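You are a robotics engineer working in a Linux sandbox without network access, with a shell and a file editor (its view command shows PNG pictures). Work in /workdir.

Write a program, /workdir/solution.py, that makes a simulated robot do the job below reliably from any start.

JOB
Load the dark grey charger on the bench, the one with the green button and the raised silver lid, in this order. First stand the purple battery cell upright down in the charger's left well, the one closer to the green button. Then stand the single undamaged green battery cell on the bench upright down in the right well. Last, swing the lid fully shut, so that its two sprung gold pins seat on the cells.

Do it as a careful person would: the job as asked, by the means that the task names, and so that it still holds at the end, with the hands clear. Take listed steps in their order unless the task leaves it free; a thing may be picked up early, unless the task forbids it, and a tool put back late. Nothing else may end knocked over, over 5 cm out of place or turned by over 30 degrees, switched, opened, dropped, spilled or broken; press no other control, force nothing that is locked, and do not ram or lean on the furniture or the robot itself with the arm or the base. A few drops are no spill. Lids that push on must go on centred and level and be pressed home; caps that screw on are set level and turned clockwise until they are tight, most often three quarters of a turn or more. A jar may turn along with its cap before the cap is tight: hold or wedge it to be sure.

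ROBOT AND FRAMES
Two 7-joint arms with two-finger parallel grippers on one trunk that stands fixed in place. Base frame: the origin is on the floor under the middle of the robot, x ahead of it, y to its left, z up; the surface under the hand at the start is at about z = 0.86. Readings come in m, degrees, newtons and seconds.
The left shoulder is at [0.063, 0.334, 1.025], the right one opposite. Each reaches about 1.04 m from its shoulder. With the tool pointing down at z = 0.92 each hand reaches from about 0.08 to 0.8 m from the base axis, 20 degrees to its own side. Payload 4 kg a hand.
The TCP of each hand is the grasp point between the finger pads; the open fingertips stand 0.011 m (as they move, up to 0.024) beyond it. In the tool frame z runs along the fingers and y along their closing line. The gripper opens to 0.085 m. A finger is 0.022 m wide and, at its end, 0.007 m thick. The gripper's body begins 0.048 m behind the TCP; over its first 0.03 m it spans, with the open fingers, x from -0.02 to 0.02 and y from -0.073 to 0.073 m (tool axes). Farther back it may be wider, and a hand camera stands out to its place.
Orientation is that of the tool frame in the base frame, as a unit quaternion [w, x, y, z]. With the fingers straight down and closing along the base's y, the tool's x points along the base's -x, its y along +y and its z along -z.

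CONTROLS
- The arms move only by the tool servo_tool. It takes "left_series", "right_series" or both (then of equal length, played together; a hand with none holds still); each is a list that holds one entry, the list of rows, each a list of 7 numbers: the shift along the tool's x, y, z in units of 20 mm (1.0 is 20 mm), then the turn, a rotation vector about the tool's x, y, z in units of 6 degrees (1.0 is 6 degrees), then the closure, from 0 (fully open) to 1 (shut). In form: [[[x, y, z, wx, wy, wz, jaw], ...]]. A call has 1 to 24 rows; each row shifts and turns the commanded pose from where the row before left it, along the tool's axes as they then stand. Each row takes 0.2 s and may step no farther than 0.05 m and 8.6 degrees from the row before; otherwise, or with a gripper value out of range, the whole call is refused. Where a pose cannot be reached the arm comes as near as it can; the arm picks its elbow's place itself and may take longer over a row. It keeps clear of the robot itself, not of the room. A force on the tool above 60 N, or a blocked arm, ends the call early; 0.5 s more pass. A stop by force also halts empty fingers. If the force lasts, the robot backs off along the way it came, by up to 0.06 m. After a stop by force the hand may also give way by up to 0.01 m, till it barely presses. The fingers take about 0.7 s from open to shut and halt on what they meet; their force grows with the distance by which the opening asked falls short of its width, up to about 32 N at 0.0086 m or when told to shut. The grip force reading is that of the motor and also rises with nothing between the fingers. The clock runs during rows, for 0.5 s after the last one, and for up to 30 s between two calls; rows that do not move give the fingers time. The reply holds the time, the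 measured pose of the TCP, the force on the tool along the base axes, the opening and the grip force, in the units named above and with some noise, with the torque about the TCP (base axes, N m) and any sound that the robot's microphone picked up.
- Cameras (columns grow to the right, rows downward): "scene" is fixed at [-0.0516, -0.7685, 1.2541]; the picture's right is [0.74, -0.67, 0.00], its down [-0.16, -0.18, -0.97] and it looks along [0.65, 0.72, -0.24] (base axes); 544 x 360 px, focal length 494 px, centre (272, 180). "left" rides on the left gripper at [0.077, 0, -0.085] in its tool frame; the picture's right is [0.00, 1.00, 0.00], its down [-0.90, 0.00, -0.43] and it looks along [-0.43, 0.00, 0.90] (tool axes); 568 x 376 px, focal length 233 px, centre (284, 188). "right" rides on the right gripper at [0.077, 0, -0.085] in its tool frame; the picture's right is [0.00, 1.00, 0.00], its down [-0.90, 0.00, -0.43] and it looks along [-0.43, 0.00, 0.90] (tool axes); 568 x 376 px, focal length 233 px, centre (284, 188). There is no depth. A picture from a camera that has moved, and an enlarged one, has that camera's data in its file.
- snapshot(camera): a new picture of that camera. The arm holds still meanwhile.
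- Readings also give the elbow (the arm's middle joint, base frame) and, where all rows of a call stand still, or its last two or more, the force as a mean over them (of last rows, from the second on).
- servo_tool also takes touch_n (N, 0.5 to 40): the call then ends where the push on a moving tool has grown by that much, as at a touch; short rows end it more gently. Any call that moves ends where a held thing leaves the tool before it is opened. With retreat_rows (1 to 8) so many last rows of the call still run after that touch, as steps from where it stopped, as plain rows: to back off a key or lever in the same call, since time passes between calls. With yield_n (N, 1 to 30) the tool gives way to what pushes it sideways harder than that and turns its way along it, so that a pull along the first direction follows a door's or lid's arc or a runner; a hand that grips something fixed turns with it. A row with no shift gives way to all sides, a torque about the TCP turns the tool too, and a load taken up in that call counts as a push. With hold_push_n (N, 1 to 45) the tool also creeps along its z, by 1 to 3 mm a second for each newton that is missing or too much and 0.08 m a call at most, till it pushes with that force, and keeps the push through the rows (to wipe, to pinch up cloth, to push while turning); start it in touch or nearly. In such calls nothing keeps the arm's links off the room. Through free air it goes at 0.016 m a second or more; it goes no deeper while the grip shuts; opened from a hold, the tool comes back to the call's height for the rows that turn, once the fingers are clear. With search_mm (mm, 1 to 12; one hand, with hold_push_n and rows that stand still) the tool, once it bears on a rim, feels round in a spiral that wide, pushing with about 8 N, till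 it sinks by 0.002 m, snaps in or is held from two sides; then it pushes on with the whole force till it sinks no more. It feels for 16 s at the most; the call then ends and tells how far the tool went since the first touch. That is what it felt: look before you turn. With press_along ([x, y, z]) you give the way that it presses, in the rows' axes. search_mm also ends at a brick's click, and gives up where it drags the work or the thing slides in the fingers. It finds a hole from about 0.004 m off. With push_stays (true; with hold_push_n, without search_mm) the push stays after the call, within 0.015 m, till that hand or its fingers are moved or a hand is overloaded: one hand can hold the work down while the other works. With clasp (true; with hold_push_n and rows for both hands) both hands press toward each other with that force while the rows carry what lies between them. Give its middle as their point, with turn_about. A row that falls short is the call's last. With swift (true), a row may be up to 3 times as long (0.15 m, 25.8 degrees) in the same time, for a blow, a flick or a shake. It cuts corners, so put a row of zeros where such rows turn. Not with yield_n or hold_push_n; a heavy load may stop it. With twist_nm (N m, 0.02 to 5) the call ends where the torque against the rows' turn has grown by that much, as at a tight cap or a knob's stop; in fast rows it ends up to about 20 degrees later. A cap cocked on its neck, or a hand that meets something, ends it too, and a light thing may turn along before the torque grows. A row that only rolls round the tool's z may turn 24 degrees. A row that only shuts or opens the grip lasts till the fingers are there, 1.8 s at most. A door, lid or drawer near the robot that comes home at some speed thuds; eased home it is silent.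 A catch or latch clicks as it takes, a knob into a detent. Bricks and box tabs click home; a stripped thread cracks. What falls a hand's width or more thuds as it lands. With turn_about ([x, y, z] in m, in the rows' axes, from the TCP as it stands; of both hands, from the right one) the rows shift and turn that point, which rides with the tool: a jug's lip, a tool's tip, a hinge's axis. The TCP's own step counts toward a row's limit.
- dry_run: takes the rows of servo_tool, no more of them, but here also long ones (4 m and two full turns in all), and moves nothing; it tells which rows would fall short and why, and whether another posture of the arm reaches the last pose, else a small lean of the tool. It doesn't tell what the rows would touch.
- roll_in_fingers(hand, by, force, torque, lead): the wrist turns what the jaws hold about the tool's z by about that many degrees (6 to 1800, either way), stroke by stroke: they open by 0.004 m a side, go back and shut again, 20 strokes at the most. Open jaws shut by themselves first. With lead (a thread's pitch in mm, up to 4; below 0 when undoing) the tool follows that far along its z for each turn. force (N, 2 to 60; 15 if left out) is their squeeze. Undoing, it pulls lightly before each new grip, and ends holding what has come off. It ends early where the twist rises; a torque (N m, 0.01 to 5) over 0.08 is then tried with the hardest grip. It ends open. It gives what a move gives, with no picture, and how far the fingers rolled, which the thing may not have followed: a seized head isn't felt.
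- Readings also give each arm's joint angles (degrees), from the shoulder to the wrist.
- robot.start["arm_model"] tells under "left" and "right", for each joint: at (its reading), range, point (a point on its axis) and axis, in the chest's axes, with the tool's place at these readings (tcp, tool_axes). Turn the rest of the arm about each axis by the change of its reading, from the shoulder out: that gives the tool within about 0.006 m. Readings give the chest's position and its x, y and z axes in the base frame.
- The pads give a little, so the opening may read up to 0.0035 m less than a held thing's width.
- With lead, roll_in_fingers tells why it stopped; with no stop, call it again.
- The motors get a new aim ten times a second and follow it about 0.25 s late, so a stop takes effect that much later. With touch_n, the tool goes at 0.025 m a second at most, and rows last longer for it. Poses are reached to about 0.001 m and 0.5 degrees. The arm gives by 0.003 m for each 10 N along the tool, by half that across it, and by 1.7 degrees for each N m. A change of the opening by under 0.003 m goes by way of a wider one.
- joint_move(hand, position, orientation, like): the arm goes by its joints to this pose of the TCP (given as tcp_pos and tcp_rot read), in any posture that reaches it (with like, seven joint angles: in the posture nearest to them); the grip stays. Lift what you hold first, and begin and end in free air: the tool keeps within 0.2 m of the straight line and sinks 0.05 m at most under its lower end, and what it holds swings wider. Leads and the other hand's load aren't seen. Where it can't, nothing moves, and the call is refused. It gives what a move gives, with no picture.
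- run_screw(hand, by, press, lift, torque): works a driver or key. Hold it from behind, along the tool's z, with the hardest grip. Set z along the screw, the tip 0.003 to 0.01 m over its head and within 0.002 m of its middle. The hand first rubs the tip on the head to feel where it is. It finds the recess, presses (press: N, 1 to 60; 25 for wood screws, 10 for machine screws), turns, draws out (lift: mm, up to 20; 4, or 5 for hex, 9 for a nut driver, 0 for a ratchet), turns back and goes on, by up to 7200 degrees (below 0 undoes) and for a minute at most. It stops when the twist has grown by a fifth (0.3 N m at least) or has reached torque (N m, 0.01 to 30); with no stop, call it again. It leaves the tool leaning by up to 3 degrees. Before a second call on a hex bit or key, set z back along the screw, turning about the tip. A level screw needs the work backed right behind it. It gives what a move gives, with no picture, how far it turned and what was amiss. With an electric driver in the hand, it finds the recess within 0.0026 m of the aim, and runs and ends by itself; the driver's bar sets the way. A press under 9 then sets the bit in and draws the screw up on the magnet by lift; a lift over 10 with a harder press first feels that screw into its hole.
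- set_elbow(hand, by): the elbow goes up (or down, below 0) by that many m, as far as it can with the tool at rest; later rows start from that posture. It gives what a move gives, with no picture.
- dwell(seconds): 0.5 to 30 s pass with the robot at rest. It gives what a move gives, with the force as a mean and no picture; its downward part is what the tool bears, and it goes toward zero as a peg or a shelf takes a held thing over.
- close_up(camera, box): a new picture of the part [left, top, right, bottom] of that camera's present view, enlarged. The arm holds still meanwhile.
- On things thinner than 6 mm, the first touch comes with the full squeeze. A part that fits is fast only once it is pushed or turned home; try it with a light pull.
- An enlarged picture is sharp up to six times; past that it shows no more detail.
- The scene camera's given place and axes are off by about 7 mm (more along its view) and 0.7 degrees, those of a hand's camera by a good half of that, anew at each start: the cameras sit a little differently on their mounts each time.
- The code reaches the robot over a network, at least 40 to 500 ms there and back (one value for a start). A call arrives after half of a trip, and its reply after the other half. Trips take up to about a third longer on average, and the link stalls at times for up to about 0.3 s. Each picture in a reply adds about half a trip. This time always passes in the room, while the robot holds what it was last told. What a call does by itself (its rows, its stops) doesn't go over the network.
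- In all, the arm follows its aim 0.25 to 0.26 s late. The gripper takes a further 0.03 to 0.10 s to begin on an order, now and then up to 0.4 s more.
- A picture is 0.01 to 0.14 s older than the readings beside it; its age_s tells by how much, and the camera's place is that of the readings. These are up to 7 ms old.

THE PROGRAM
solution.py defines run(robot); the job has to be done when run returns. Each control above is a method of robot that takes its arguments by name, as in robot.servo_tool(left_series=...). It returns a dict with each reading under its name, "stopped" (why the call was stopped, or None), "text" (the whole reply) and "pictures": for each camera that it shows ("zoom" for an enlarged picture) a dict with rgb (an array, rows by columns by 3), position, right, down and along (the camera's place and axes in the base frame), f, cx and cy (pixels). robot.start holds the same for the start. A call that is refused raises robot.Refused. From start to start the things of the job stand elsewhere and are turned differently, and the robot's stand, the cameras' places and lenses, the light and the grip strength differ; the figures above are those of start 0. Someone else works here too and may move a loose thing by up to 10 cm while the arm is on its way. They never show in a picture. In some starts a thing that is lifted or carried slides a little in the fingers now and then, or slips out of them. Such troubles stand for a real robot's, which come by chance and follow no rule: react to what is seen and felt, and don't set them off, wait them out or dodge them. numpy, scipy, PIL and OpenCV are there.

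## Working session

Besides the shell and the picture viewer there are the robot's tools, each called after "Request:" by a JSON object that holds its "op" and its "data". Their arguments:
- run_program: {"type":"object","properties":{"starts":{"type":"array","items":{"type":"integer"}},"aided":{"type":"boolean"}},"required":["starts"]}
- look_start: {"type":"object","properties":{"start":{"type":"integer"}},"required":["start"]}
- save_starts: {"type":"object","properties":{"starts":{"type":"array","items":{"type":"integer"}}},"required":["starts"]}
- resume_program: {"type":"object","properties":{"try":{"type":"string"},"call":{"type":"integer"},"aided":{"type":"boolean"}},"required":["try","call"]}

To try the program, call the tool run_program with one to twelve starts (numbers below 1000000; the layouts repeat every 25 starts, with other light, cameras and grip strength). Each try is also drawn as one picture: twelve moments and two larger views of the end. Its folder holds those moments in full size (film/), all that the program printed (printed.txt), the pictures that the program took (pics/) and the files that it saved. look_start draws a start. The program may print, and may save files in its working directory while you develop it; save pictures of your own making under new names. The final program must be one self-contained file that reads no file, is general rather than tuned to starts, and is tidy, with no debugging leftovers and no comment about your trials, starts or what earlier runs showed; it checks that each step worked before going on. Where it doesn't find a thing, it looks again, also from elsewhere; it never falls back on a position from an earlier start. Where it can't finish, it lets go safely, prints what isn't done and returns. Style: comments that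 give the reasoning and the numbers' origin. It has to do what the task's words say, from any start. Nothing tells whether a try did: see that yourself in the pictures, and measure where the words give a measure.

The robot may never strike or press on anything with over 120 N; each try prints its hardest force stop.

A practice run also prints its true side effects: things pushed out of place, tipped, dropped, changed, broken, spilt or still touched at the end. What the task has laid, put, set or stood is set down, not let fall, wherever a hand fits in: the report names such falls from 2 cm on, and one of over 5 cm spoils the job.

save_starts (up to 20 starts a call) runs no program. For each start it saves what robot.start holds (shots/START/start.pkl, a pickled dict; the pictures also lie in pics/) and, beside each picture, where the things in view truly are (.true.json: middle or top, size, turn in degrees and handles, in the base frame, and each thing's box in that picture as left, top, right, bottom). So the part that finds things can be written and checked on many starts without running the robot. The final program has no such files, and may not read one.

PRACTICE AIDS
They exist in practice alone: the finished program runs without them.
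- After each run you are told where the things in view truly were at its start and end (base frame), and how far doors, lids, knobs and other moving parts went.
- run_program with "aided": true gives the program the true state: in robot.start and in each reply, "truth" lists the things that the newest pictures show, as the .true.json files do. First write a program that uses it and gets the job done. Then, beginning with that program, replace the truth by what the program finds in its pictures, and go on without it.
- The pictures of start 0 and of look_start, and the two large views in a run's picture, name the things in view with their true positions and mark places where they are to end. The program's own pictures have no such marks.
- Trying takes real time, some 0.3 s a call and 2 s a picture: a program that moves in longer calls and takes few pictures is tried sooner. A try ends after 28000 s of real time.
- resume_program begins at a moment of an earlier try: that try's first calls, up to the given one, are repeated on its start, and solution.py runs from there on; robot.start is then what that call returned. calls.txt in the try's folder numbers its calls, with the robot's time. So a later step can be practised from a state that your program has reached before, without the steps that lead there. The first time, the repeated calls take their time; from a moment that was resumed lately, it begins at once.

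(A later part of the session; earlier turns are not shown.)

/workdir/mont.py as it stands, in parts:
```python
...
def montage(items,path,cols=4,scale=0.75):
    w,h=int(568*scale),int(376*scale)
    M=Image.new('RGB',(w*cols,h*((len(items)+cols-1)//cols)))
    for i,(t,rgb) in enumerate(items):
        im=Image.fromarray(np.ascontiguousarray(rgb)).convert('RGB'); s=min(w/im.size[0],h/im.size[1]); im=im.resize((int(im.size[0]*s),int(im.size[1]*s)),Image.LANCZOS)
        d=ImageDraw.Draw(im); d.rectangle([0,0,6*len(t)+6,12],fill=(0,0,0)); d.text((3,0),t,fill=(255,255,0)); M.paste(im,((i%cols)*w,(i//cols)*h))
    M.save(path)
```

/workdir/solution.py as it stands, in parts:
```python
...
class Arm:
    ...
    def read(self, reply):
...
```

View /workdir/pics/m1.png

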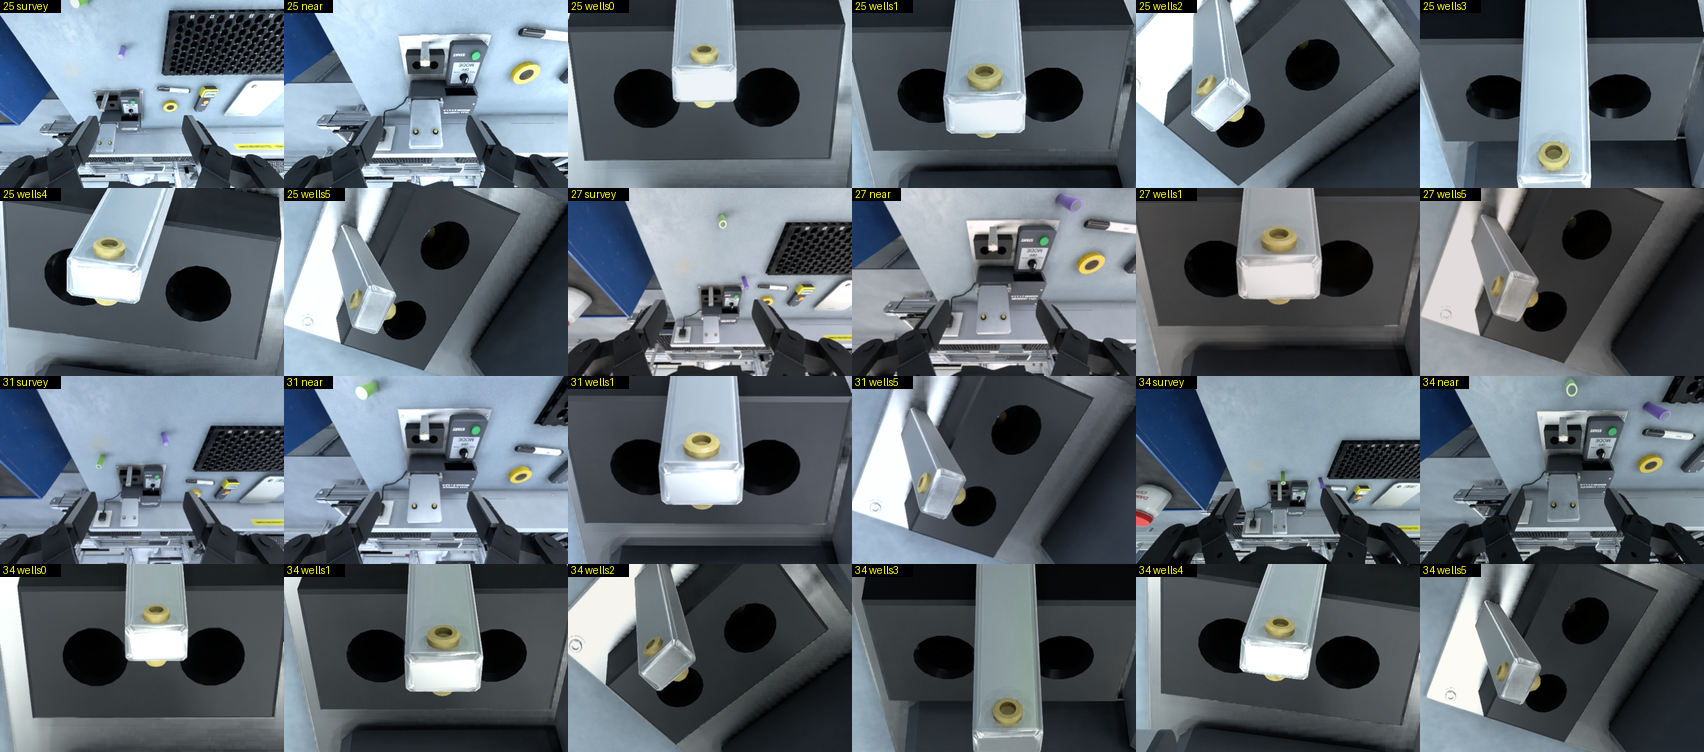

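```bash
cd /workdir && ls && cat src/a_head.py src/b_arm.py src/c_view.py
```

```text
kin.py
lib0.py
lib1.py
lib2.py
meas.py
mont.py
pics
runs
shots
solution.py
src
start0
summ.py
import cv2
import numpy as np
from scipy.optimize import least_squares
from scipy.spatial.transform import Rotation

UP = np.array([0.0, 0.0, 1.0])


class GiveUp(Exception):
    """A step that cannot be finished; the text says why."""


def vec(*values):
    return np.array(values, float)


def turn(rotation_vector):
    return cv2.Rodrigues(np.asarray(rotation_vector, float))[0]


def turn_between(first, second):
    """The rotation vector, in the axes of `first`, that leads to `second`."""
    return Rotation.from_matrix(first.T @ second).as_rotvec()


def yawed(degrees):
    return turn(np.radians(degrees) * UP)


def tool_axes(heading, lean):
    """Tool pointing down, its tips leaning `lean` degrees toward `heading`.

    The closing line is level and across the heading; the camera is behind.
    """
    return yawed(heading) @ turn([0, np.radians(180 - lean), 0])


# --------------------------------------------------------------------------- arms

class Kinematics:
    """The arm model of robot.start, to judge reach and to choose postures."""

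    def __init__(self, start, side):
        model = start["arm_model"][side]
        chest, origin = np.array(start["chest axes"]).T, np.array(start["chest position"])
        self.zero = np.array(model["at"])
        self.limits = np.array(model["range"])
        self.points = np.array(model["point"]) @ chest.T + origin
        self.axes = np.array(model["axis"]) @ chest.T
        self.axes /= np.linalg.norm(self.axes, axis=1, keepdims=True)
        self.tcp = chest @ model["tcp"] + origin
        self.tool = chest @ np.array(model["tool_axes"]).T
        self.shoulder = self.points[1]

    def forward(self, joints):
        """TCP, tool axes and Jacobian at these joint angles."""
        rot, shift, points, axes = np.eye(3), np.zeros(3), [], []
        for point, axis, angle in zip(self.points, self.axes, np.radians(joints - self.zero)):
            points.append(rot @ point + shift)
            axes.append(rot @ axis)
            rot = rot @ turn(axis * angle)
            shift = points[-1] - rot @ point
        tcp = rot @ self.tcp + shift
        return tcp, rot @ self.tool, np.c_[np.cross(axes, tcp - np.array(points)), axes].T

    def solve(self, pos, rot, seed):
        """Joint angles near `seed` for a pose, or None where there are none."""
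        joints = np.array(seed, float)
        for _ in range(40):
            tcp, tool, jacobian = self.forward(joints)
            error = np.r_[pos - tcp, tool @ turn_between(tool, rot)]
            if np.linalg.norm(error) < 3e-4:
                return joints
            step = jacobian.T @ np.linalg.solve(jacobian @ jacobian.T + 2e-4 * np.eye(6), error)
            joints += np.degrees(step) * min(1.0, 0.4 / np.abs(step).max())
        return None

    def margin(self, joints):
        """Degrees to the nearest joint stop; the straight elbow is such a stop."""
        if joints is None:
            return -np.inf
        return np.minimum(joints - self.limits[:, 0], self.limits[:, 1] - joints).min()


class Arm:
    """One arm. `pos` and `rot` are measured; `aim` and `aim_rot` are commanded."""

    def __init__(self, robot, side):
        self.robot, self.side = robot, side
        self.model = Kinematics(robot.start, side)
        self.closure = 0.0
        self.read(robot.start)
        self.aim, self.aim_rot = self.pos, self.rot

    def read(self, reply):
        w, x, y, z = reply[self.side + "_tcp_rot"]
        self.rot = Rotation.from_quat([x, y, z, w]).as_matrix()
        self.pos = np.array(reply[self.side + "_tcp_pos"])
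        self.joints = np.array(reply[self.side + "_joint angles"])
        self.force = np.array(reply[self.side + "_contact_force"])
        self.gap = reply[self.side + "_finger_gap"]
        self.text = reply["text"]

    def send(self, rows, **options):
        """Play rows, 24 to a call. False if a call ended early."""
        for first in range(0, len(rows), 24):
            series = [[float(v) for v in (*row, self.closure)] for row in rows[first:first + 24]]
            reply = self.robot.servo_tool(**{self.side + "_series": [series]}, **options)
            self.read(reply)
            if reply["stopped"] or "out of reach" in self.text:
                self.aim, self.aim_rot = self.pos, self.rot
                return False
        return True

    def follow(self, poses, rest=0, **options):
        """One row to each pose (units: 20 mm and 6 degrees), then `rest` still rows."""
        rows = []
        for pos, rot in poses:
            rows.append([*(self.aim_rot.T @ (pos - self.aim) / 0.02),
                         *(np.degrees(turn_between(self.aim_rot, rot)) / 6)])
            self.aim, self.aim_rot = pos, rot
        return self.send(rows + [[0] * 6] * rest, **options)

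    def move(self, pos, rot=None, step=0.035, **options):
        """Straight move of at most `step` m and 7 degrees a row."""
        rot = self.aim_rot if rot is None else rot
        shift, spin = pos - self.aim, turn_between(self.aim_rot, rot)
        count = int(max(np.linalg.norm(shift) / step, np.degrees(np.linalg.norm(spin)) / 7)) + 1
        parts = np.arange(1, count + 1) / count
        return self.follow([(self.aim + part * shift, self.aim_rot @ turn(part * spin))
                            for part in parts], **options)

    def nudge(self, shift, **options):
        return self.move(self.aim + shift, **options)

    def settle(self, pos, tolerance=0.0008):
        """Take out the millimetre or two by which the joints stick short of their aim."""
        for _ in range(4):
            error = pos - self.pos
            if np.linalg.norm(error) < tolerance:
                break
            self.nudge(0.8 * error)

    def set_gap(self, gap):
        """Ask the fingers for an opening in m; 0 is the full squeeze."""
        self.closure = float(np.clip(1 - gap / 0.0853, 0, 1))
        self.send([[0] * 6])

    def swing(self, pos, rot, joints):
        """Go by the joints into this posture."""
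        x, y, z, w = Rotation.from_matrix(rot).as_quat()
        reply = self.robot.joint_move(hand=self.side, position=pos.tolist(),
                                      orientation=[w, x, y, z], like=joints.tolist())
        self.read(reply)
        self.aim, self.aim_rot = (self.pos, self.rot) if reply["stopped"] else (pos, rot)


# ------------------------------------------------------------------------ cameras

class View:
    """A picture with its camera; `mount` corrects the camera's place and axes."""

    def __init__(self, picture, mount=np.zeros(6)):
        self.picture, self.rgb = picture, picture["rgb"]
        axes = np.array([picture["right"], picture["down"], picture["along"]]).T
        self.origin = picture["position"] + axes @ mount[:3]
        self.axes = axes @ turn(mount[3:])
        self.focal = picture["f"]
        # Pixel n covers the picture coordinates from n to n + 1.
        self.centre = vec(picture["cx"], picture["cy"]) - 0.5
        self.size = vec(self.rgb.shape[1], self.rgb.shape[0])

    def project(self, points):
        local = (points - self.origin) @ self.axes
        return self.centre + self.focal * local[..., :2] / np.maximum(local[..., 2:], 1e-3)

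    def rays(self, pixels):
        flat = (pixels - self.centre) / self.focal
        return flat @ self.axes[:, :2].T + self.axes[:, 2]

    def on_level(self, pixels, height):
        """Where the pixels' rays meet the level plane at this height."""
        rays = self.rays(pixels)
        return self.origin + rays * (height - self.origin[2]) / rays[..., 2:]

    def scale(self, point):
        """Pixels per metre at a point."""
        return self.focal / max((point - self.origin) @ self.axes[:, 2], 1e-3)

    def sample(self, image, points):
        """The image's values at a two-dimensional array of points in space."""
        return cv2.remap(image, self.project(points).astype(np.float32), None, cv2.INTER_LINEAR,
                         borderMode=cv2.BORDER_REPLICATE)
```

```bash
cd /workdir && sed -n '/^def run/,$p' solution.py; python3 - <<'E'
import re
s=open('solution.py').read()
i=s.find('class View')
print(len(s))
E
cat mont.py; ls runs
```

```text
def run(robot):
    T={t['name']:t for t in robot.start['truth']}
    W=(np.array(T['left charger well']['top'])+T['right charger well']['top'])/2+[0,0,0.028]
    a=Arm(robot,'right'); l=Arm(robot,'left')
    shots=[]
    def tr(r,name):
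        for t in r['truth']:
            if t['name']==name: return t
    def snap(tag):
        r=robot.snapshot(camera='right'); shots.append((tag,r['pictures']['right'],a.pos,a.rot,r['truth'])); return r
    def zoom(tag,pts,pad):
        c=dict(shots[0][1]); Rm=np.array([[0,-0.903,-0.43],[1,0,0],[0,-0.43,0.903]]); ax=a.rot@Rm
        c.update(position=a.pos+a.rot@[0.077,0,-0.085],right=ax[:,0],down=ax[:,1],along=ax[:,2]); v=View(c)
        px=v.project(np.array(pts)); m=pad*v.scale(np.mean(pts,0))
        lo=np.clip(px.min(0)-m,0,v.size-20); hi=np.clip(px.max(0)+m,20,v.size)
        r=robot.close_up(camera='right',box=[int(lo[0]),int(lo[1]),int(hi[0]),int(hi[1])]); shots.append((tag,r['pictures']['zoom'],a.pos,a.rot,r['truth'])); return r
    p,R=vec(0.33,0.47,1.18),tool_axes(60,0); l.swing(p,R,l.model.solve(p,R,[-20,10,0,80,0,90,140]))
    home,R=vec(0.36,-0.08,1.17),tool_axes(0,18); a.swing(home,R,a.model.solve(home,R,[5,10,-25,85,20,70,135]))
    snap('survey')
    views=[((-0.04,0,0.19),0,18),((0,0,0.085),0,18),((-0.02,-0.03,0.11),-45,12),((-0.03,0,0.10),0,35),((-0.01,0.04,0.10),10,5),((-0.05,-0.04,0.10),-70,5)]
    for i,(o,h,le) in enumerate(views):
        p=W+o; Rv=tool_axes(h,le); back=(a.model.shoulder-p)*[1,1,0]; back/=np.linalg.norm(back)
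        n=0
        while a.model.margin(a.model.solve(p,Rv,a.joints))<12 and n<12: p=p+0.01*back; n+=1
        if n==12: print('skip',i); continue
        ok=a.move(p,Rv,rest=2); print('view',i,n,ok,a.joints)
        if i==0: snap('near')
        zoom('wells%d'%i,[W+[0,0.02,0],W-[0,0.02,0]],0.028)
    a.move(a.aim*[1,1,0]+[0,0,1.06]); a.move(home,R)
    for name,well in (('purple battery cell',0.02),('green battery cell',-0.02)):
        c=np.array(tr(snap('s'),name)['centre']); print(name,c,T[name]['centre'])
        g=vec(c[0],c[1],0.921)
        a.closure=0.45
        a.move(g+[0,0,0.08],R); t=tr(snap('above'),name); print('above',t['centre'])
        if np.linalg.norm(c-t['centre'])>0.002:
            c=np.array(t['centre']); g=vec(c[0],c[1],0.921); a.move(g+[0,0,0.08],R)
        zoom('above_z',[c+[0,0,0.033],c-[0,0,0.033]],0.025)
        a.move(g,step=0.015); a.settle(g,0.0015); print('at',tr(zoom('at_z',[c+[0,0,0.033],c-[0,0,0.033]],0.025),name))
        a.set_gap(0); off=a.pos-[c[0],c[1],0.86]; off[1]=0
        def held(tag):
            m=a.pos-off+[0,0,0.0325]; t=tr(zoom(tag,[m+[0,0,0.033],m-[0,0,0.033]],0.025),name)
            print(tag,a.gap,t and (((t['centre']-m)*1000).round(1),t['tilt']),[x for x in a.text.split('\n') if 'heard' in x or 'stopped' in x])
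        held('closed')
        a.move(g+[0,0,0.115]); held('lift')
        t=W+[0,well,0]+off
        a.move(t+[0,0,0.075]); held('over')
        if a.gap<0.01: snap('lost'); break
        a.move(t+[0,0,0.012],step=0.01); a.settle(t+[0,0,0.012]); held('mouth')
        if a.gap<0.01: snap('lost'); break
        a.nudge(vec(0,0,-0.044),step=0.003,touch_n=3); print('ins',((a.pos-t)*1000).round(1))
        if a.pos[2]>t[2]-0.015:
            a.send([[0]*6]*5,hold_push_n=5,search_mm=5,press_along=(a.rot.T@-UP).tolist()); print('search',((a.pos-t)*1000).round(1))
        held('in')
        if a.pos[2]>t[2]-0.015: break
        a.set_gap(0.028); a.nudge(0.1*UP); print(tr(snap('up'),name))
        a.move(home,R)
    pickle.dump(shots,open('explore.pkl','wb'))
11604
import numpy as np
from PIL import Image, ImageDraw
def montage(items,path,cols=4,scale=0.75):
    w,h=int(568*scale),int(376*scale)
    M=Image.new('RGB',(w*cols,h*((len(items)+cols-1)//cols)))
    for i,(t,rgb) in enumerate(items):
        im=Image.fromarray(np.ascontiguousarray(rgb)).convert('RGB'); s=min(w/im.size[0],h/im.size[1]); im=im.resize((int(im.size[0]*s),int(im.size[1]*s)),Image.LANCZOS)
        d=ImageDraw.Draw(im); d.rectangle([0,0,6*len(t)+6,12],fill=(0,0,0)); d.text((3,0),t,fill=(255,255,0)); M.paste(im,((i%cols)*w,(i//cols)*h))
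    M.save(path)
002_start1
003_start0
004_start5
005_start5
006_start9
007_start9
008_start9
009_start9
010_start9
011_start9
012_start25
012_start26
012_start27
012_start28
012_start29
012_start30
012_start31
012_start32
012_start33
012_start34
012_start35
012_start36
```

```bash
cd /workdir && cat > ds.py <<'E'
import pickle,glob,numpy as np
def load(s):
    return pickle.load(open(f'runs/012_start{s}/explore.pkl','rb'))
STARTS=[25,26,27,28,29,31,32,33,34,35,36]
E
python3 - <<'E'
from ds import *
from mont import montage
d=load(25)
print([x[0] for x in d])
for t in d[0][4]: print(t)
montage([(f'{s} survey',load(s)[0][1]['rgb']) for s in STARTS],'pics/m.png',3,0.9)
E
```

```text
['survey', 'near', 'wells0', 'wells1', 'wells2', 'wells3', 'wells4', 'wells5', 's', 'above', 'above_z', 'at_z', 'closed', 'lift', 'over', 'mouth', 'in', 'up', 's', 'above', 'above_z', 'at_z', 'closed', 'lift', 'over', 'mouth', 'in', 'up']
{'name': 'purple battery cell', 'centre': [0.406, -0.136, 0.892], 'size': [0.018, 0.018, 0.065], 'yaw': 25.0, 'tilt': 0, 'foot_top_z': [0.86, 0.925]}
{'name': 'left charger well', 'top': [0.63, -0.205, 0.872], 'size': [0.019, 0.019], 'yaw': 180.0}
{'name': 'green battery cell', 'centre': [0.287, -0.214, 0.892], 'size': [0.018, 0.018, 0.065], 'yaw': -109.0, 'tilt': 0, 'foot_top_z': [0.86, 0.925]}
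{'name': 'right charger well', 'top': [0.63, -0.245, 0.872], 'size': [0.019, 0.019], 'yaw': 180.0}
{'name': 'charger lid', 'centre': [0.717, -0.225, 1.004], 'handles': [[0.753, -0.225, 1.038]], 'moves': 'turns', 'axis': [0.0, 1.0, 0.0], 'pivot': [0.704, -0.225, 0.951], 'now': 100.0, 'shut_open': [0.0, 100.0]}
{'name': 'charger start button', 'centre': [0.605, -0.116, 0.904], 'handles': [[0.605, -0.116, 0.908]], 'moves': 'slides', 'axis': [0.0, 0.0, -1.0], 'now': -0.0, 'shut_open': [0.0, 0.004]}
{'name': 'module tray', 'centre': [0.406, 0.26, 0.87], 'size': [0.192, 0.534, 0.02], 'yaw': 180.0, 'tilt': 0, 'foot_top_z': [0.86, 0.88]}
{'name': 'marker pen', 'centre': [0.574, 0.05, 0.869], 'size': [0.135, 0.02, 0.018], 'yaw': -96.0, 'tilt': 0, 'foot_top_z': [0.86, 0.878]}
{'name': 'kitchen scale tare button', 'centre': [0.553, 0.355, 0.879], 'handles': [[0.553, 0.355, 0.881]], 'moves': 'slides', 'axis': [0.0, 0.0, -1.0], 'now': -0.0, 'shut_open': [0.0, 0.002]}
{'name': 'charger mode switch', 'centre': [0.662, -0.129, 0.912], 'handles': [[0.662, -0.129, 0.918]], 'moves': 'turns', 'axis': [0.0, 0.0, -1.0], 'pivot': [0.662, -0.129, 0.9], 'now': 0.0, 'shut_open': [-60.0, 60.0]}
{'name': 'kitchen scale', 'centre': [0.639, 0.41, 0.869], 'size': [0.17, 0.22, 0.018], 'yaw': -90.0, 'tilt': 0, 'foot_top_z': [0.86, 0.878]}
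```

View /workdir/pics/m.png

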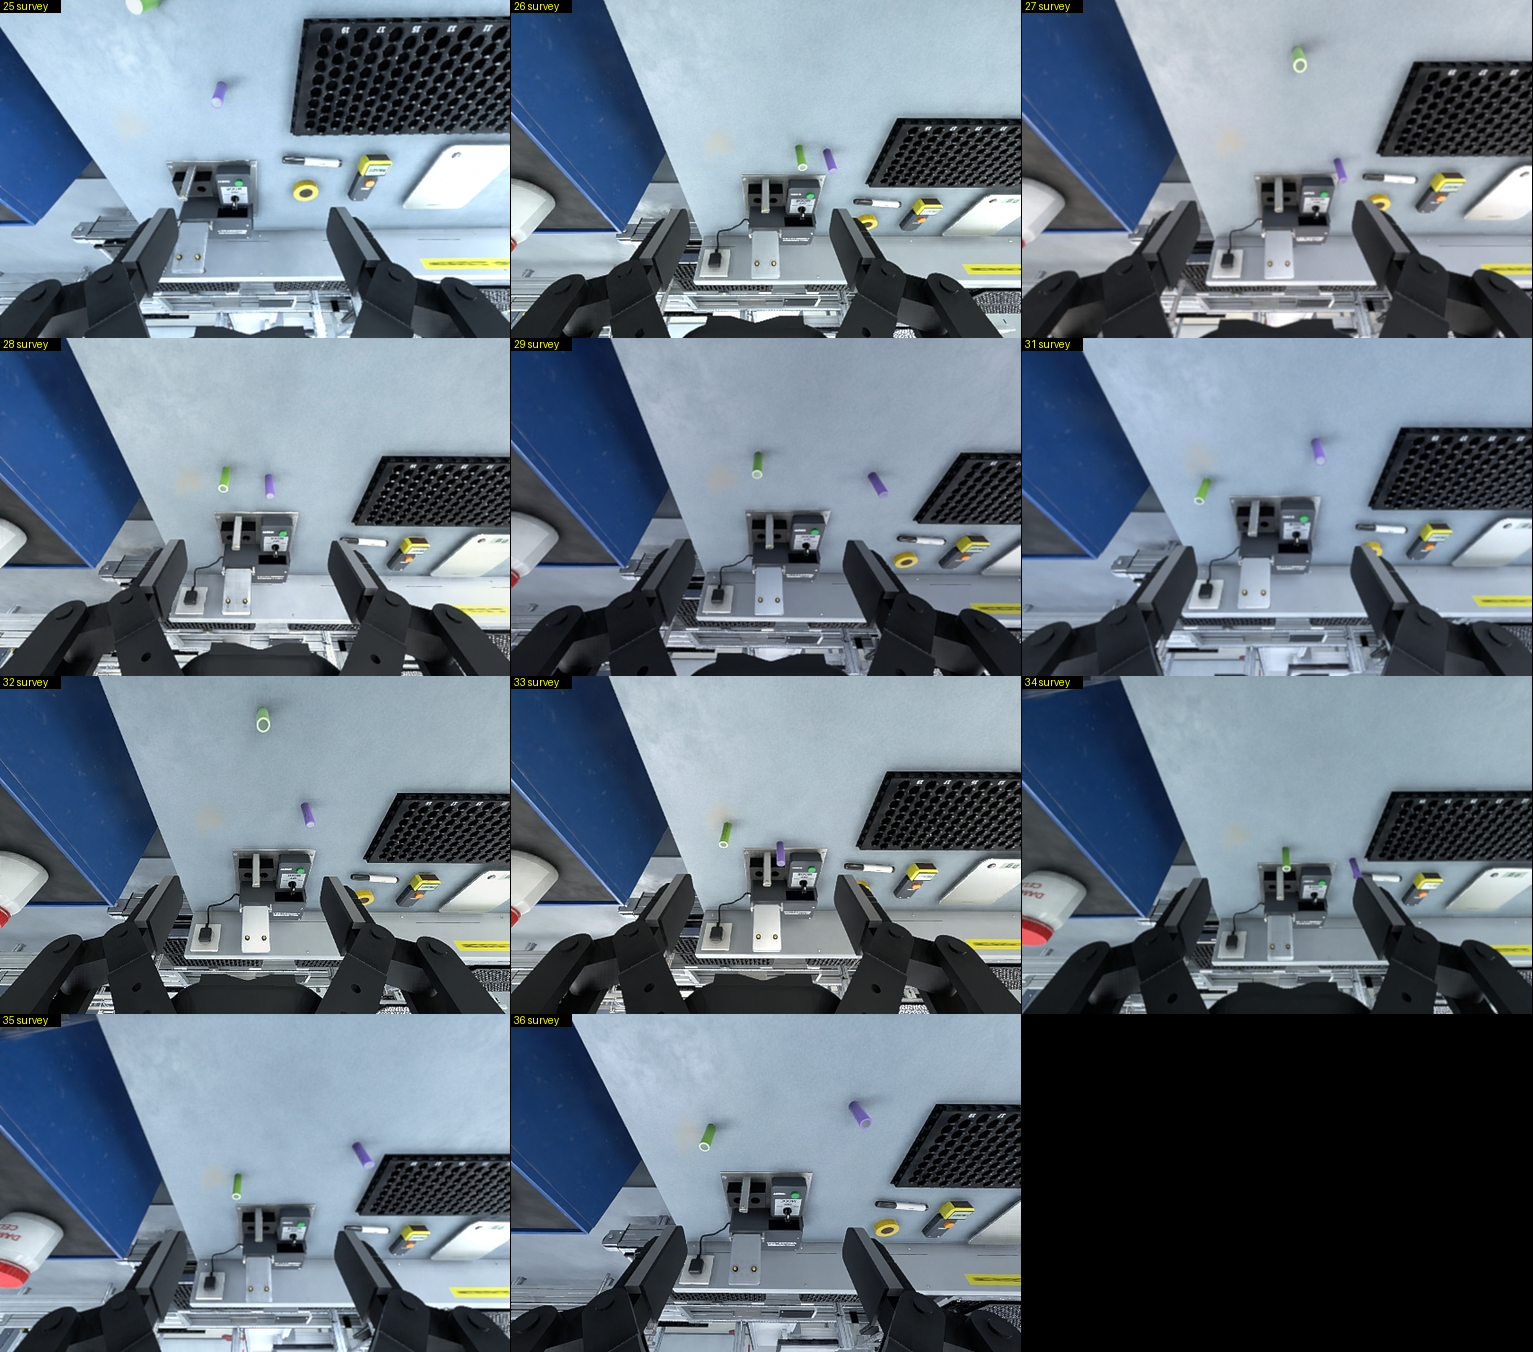

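```bash
cd /workdir && python3 - <<'E'
from ds import *
from mont import montage
it=[]
for s in (25,29,33,34):
    d=load(s)
    it+=[(f'{s} {x[0]}',x[1]['rgb']) for x in d[1:8]]
    it+=[(f'{s} {x[0]}',x[1]['rgb']) for x in d if x[0]=='up'][:1]
montage(it,'pics/m.png',4,0.65)
it=[]
for s in (26,32):
    d=load(s)
    it+=[(f'{s} {x[0]}',x[1]['rgb']) for x in d[8:] if x[0] not in('s',)]
montage(it,'pics/m2.png',5,0.55)
E
```

```text
(no output)
```

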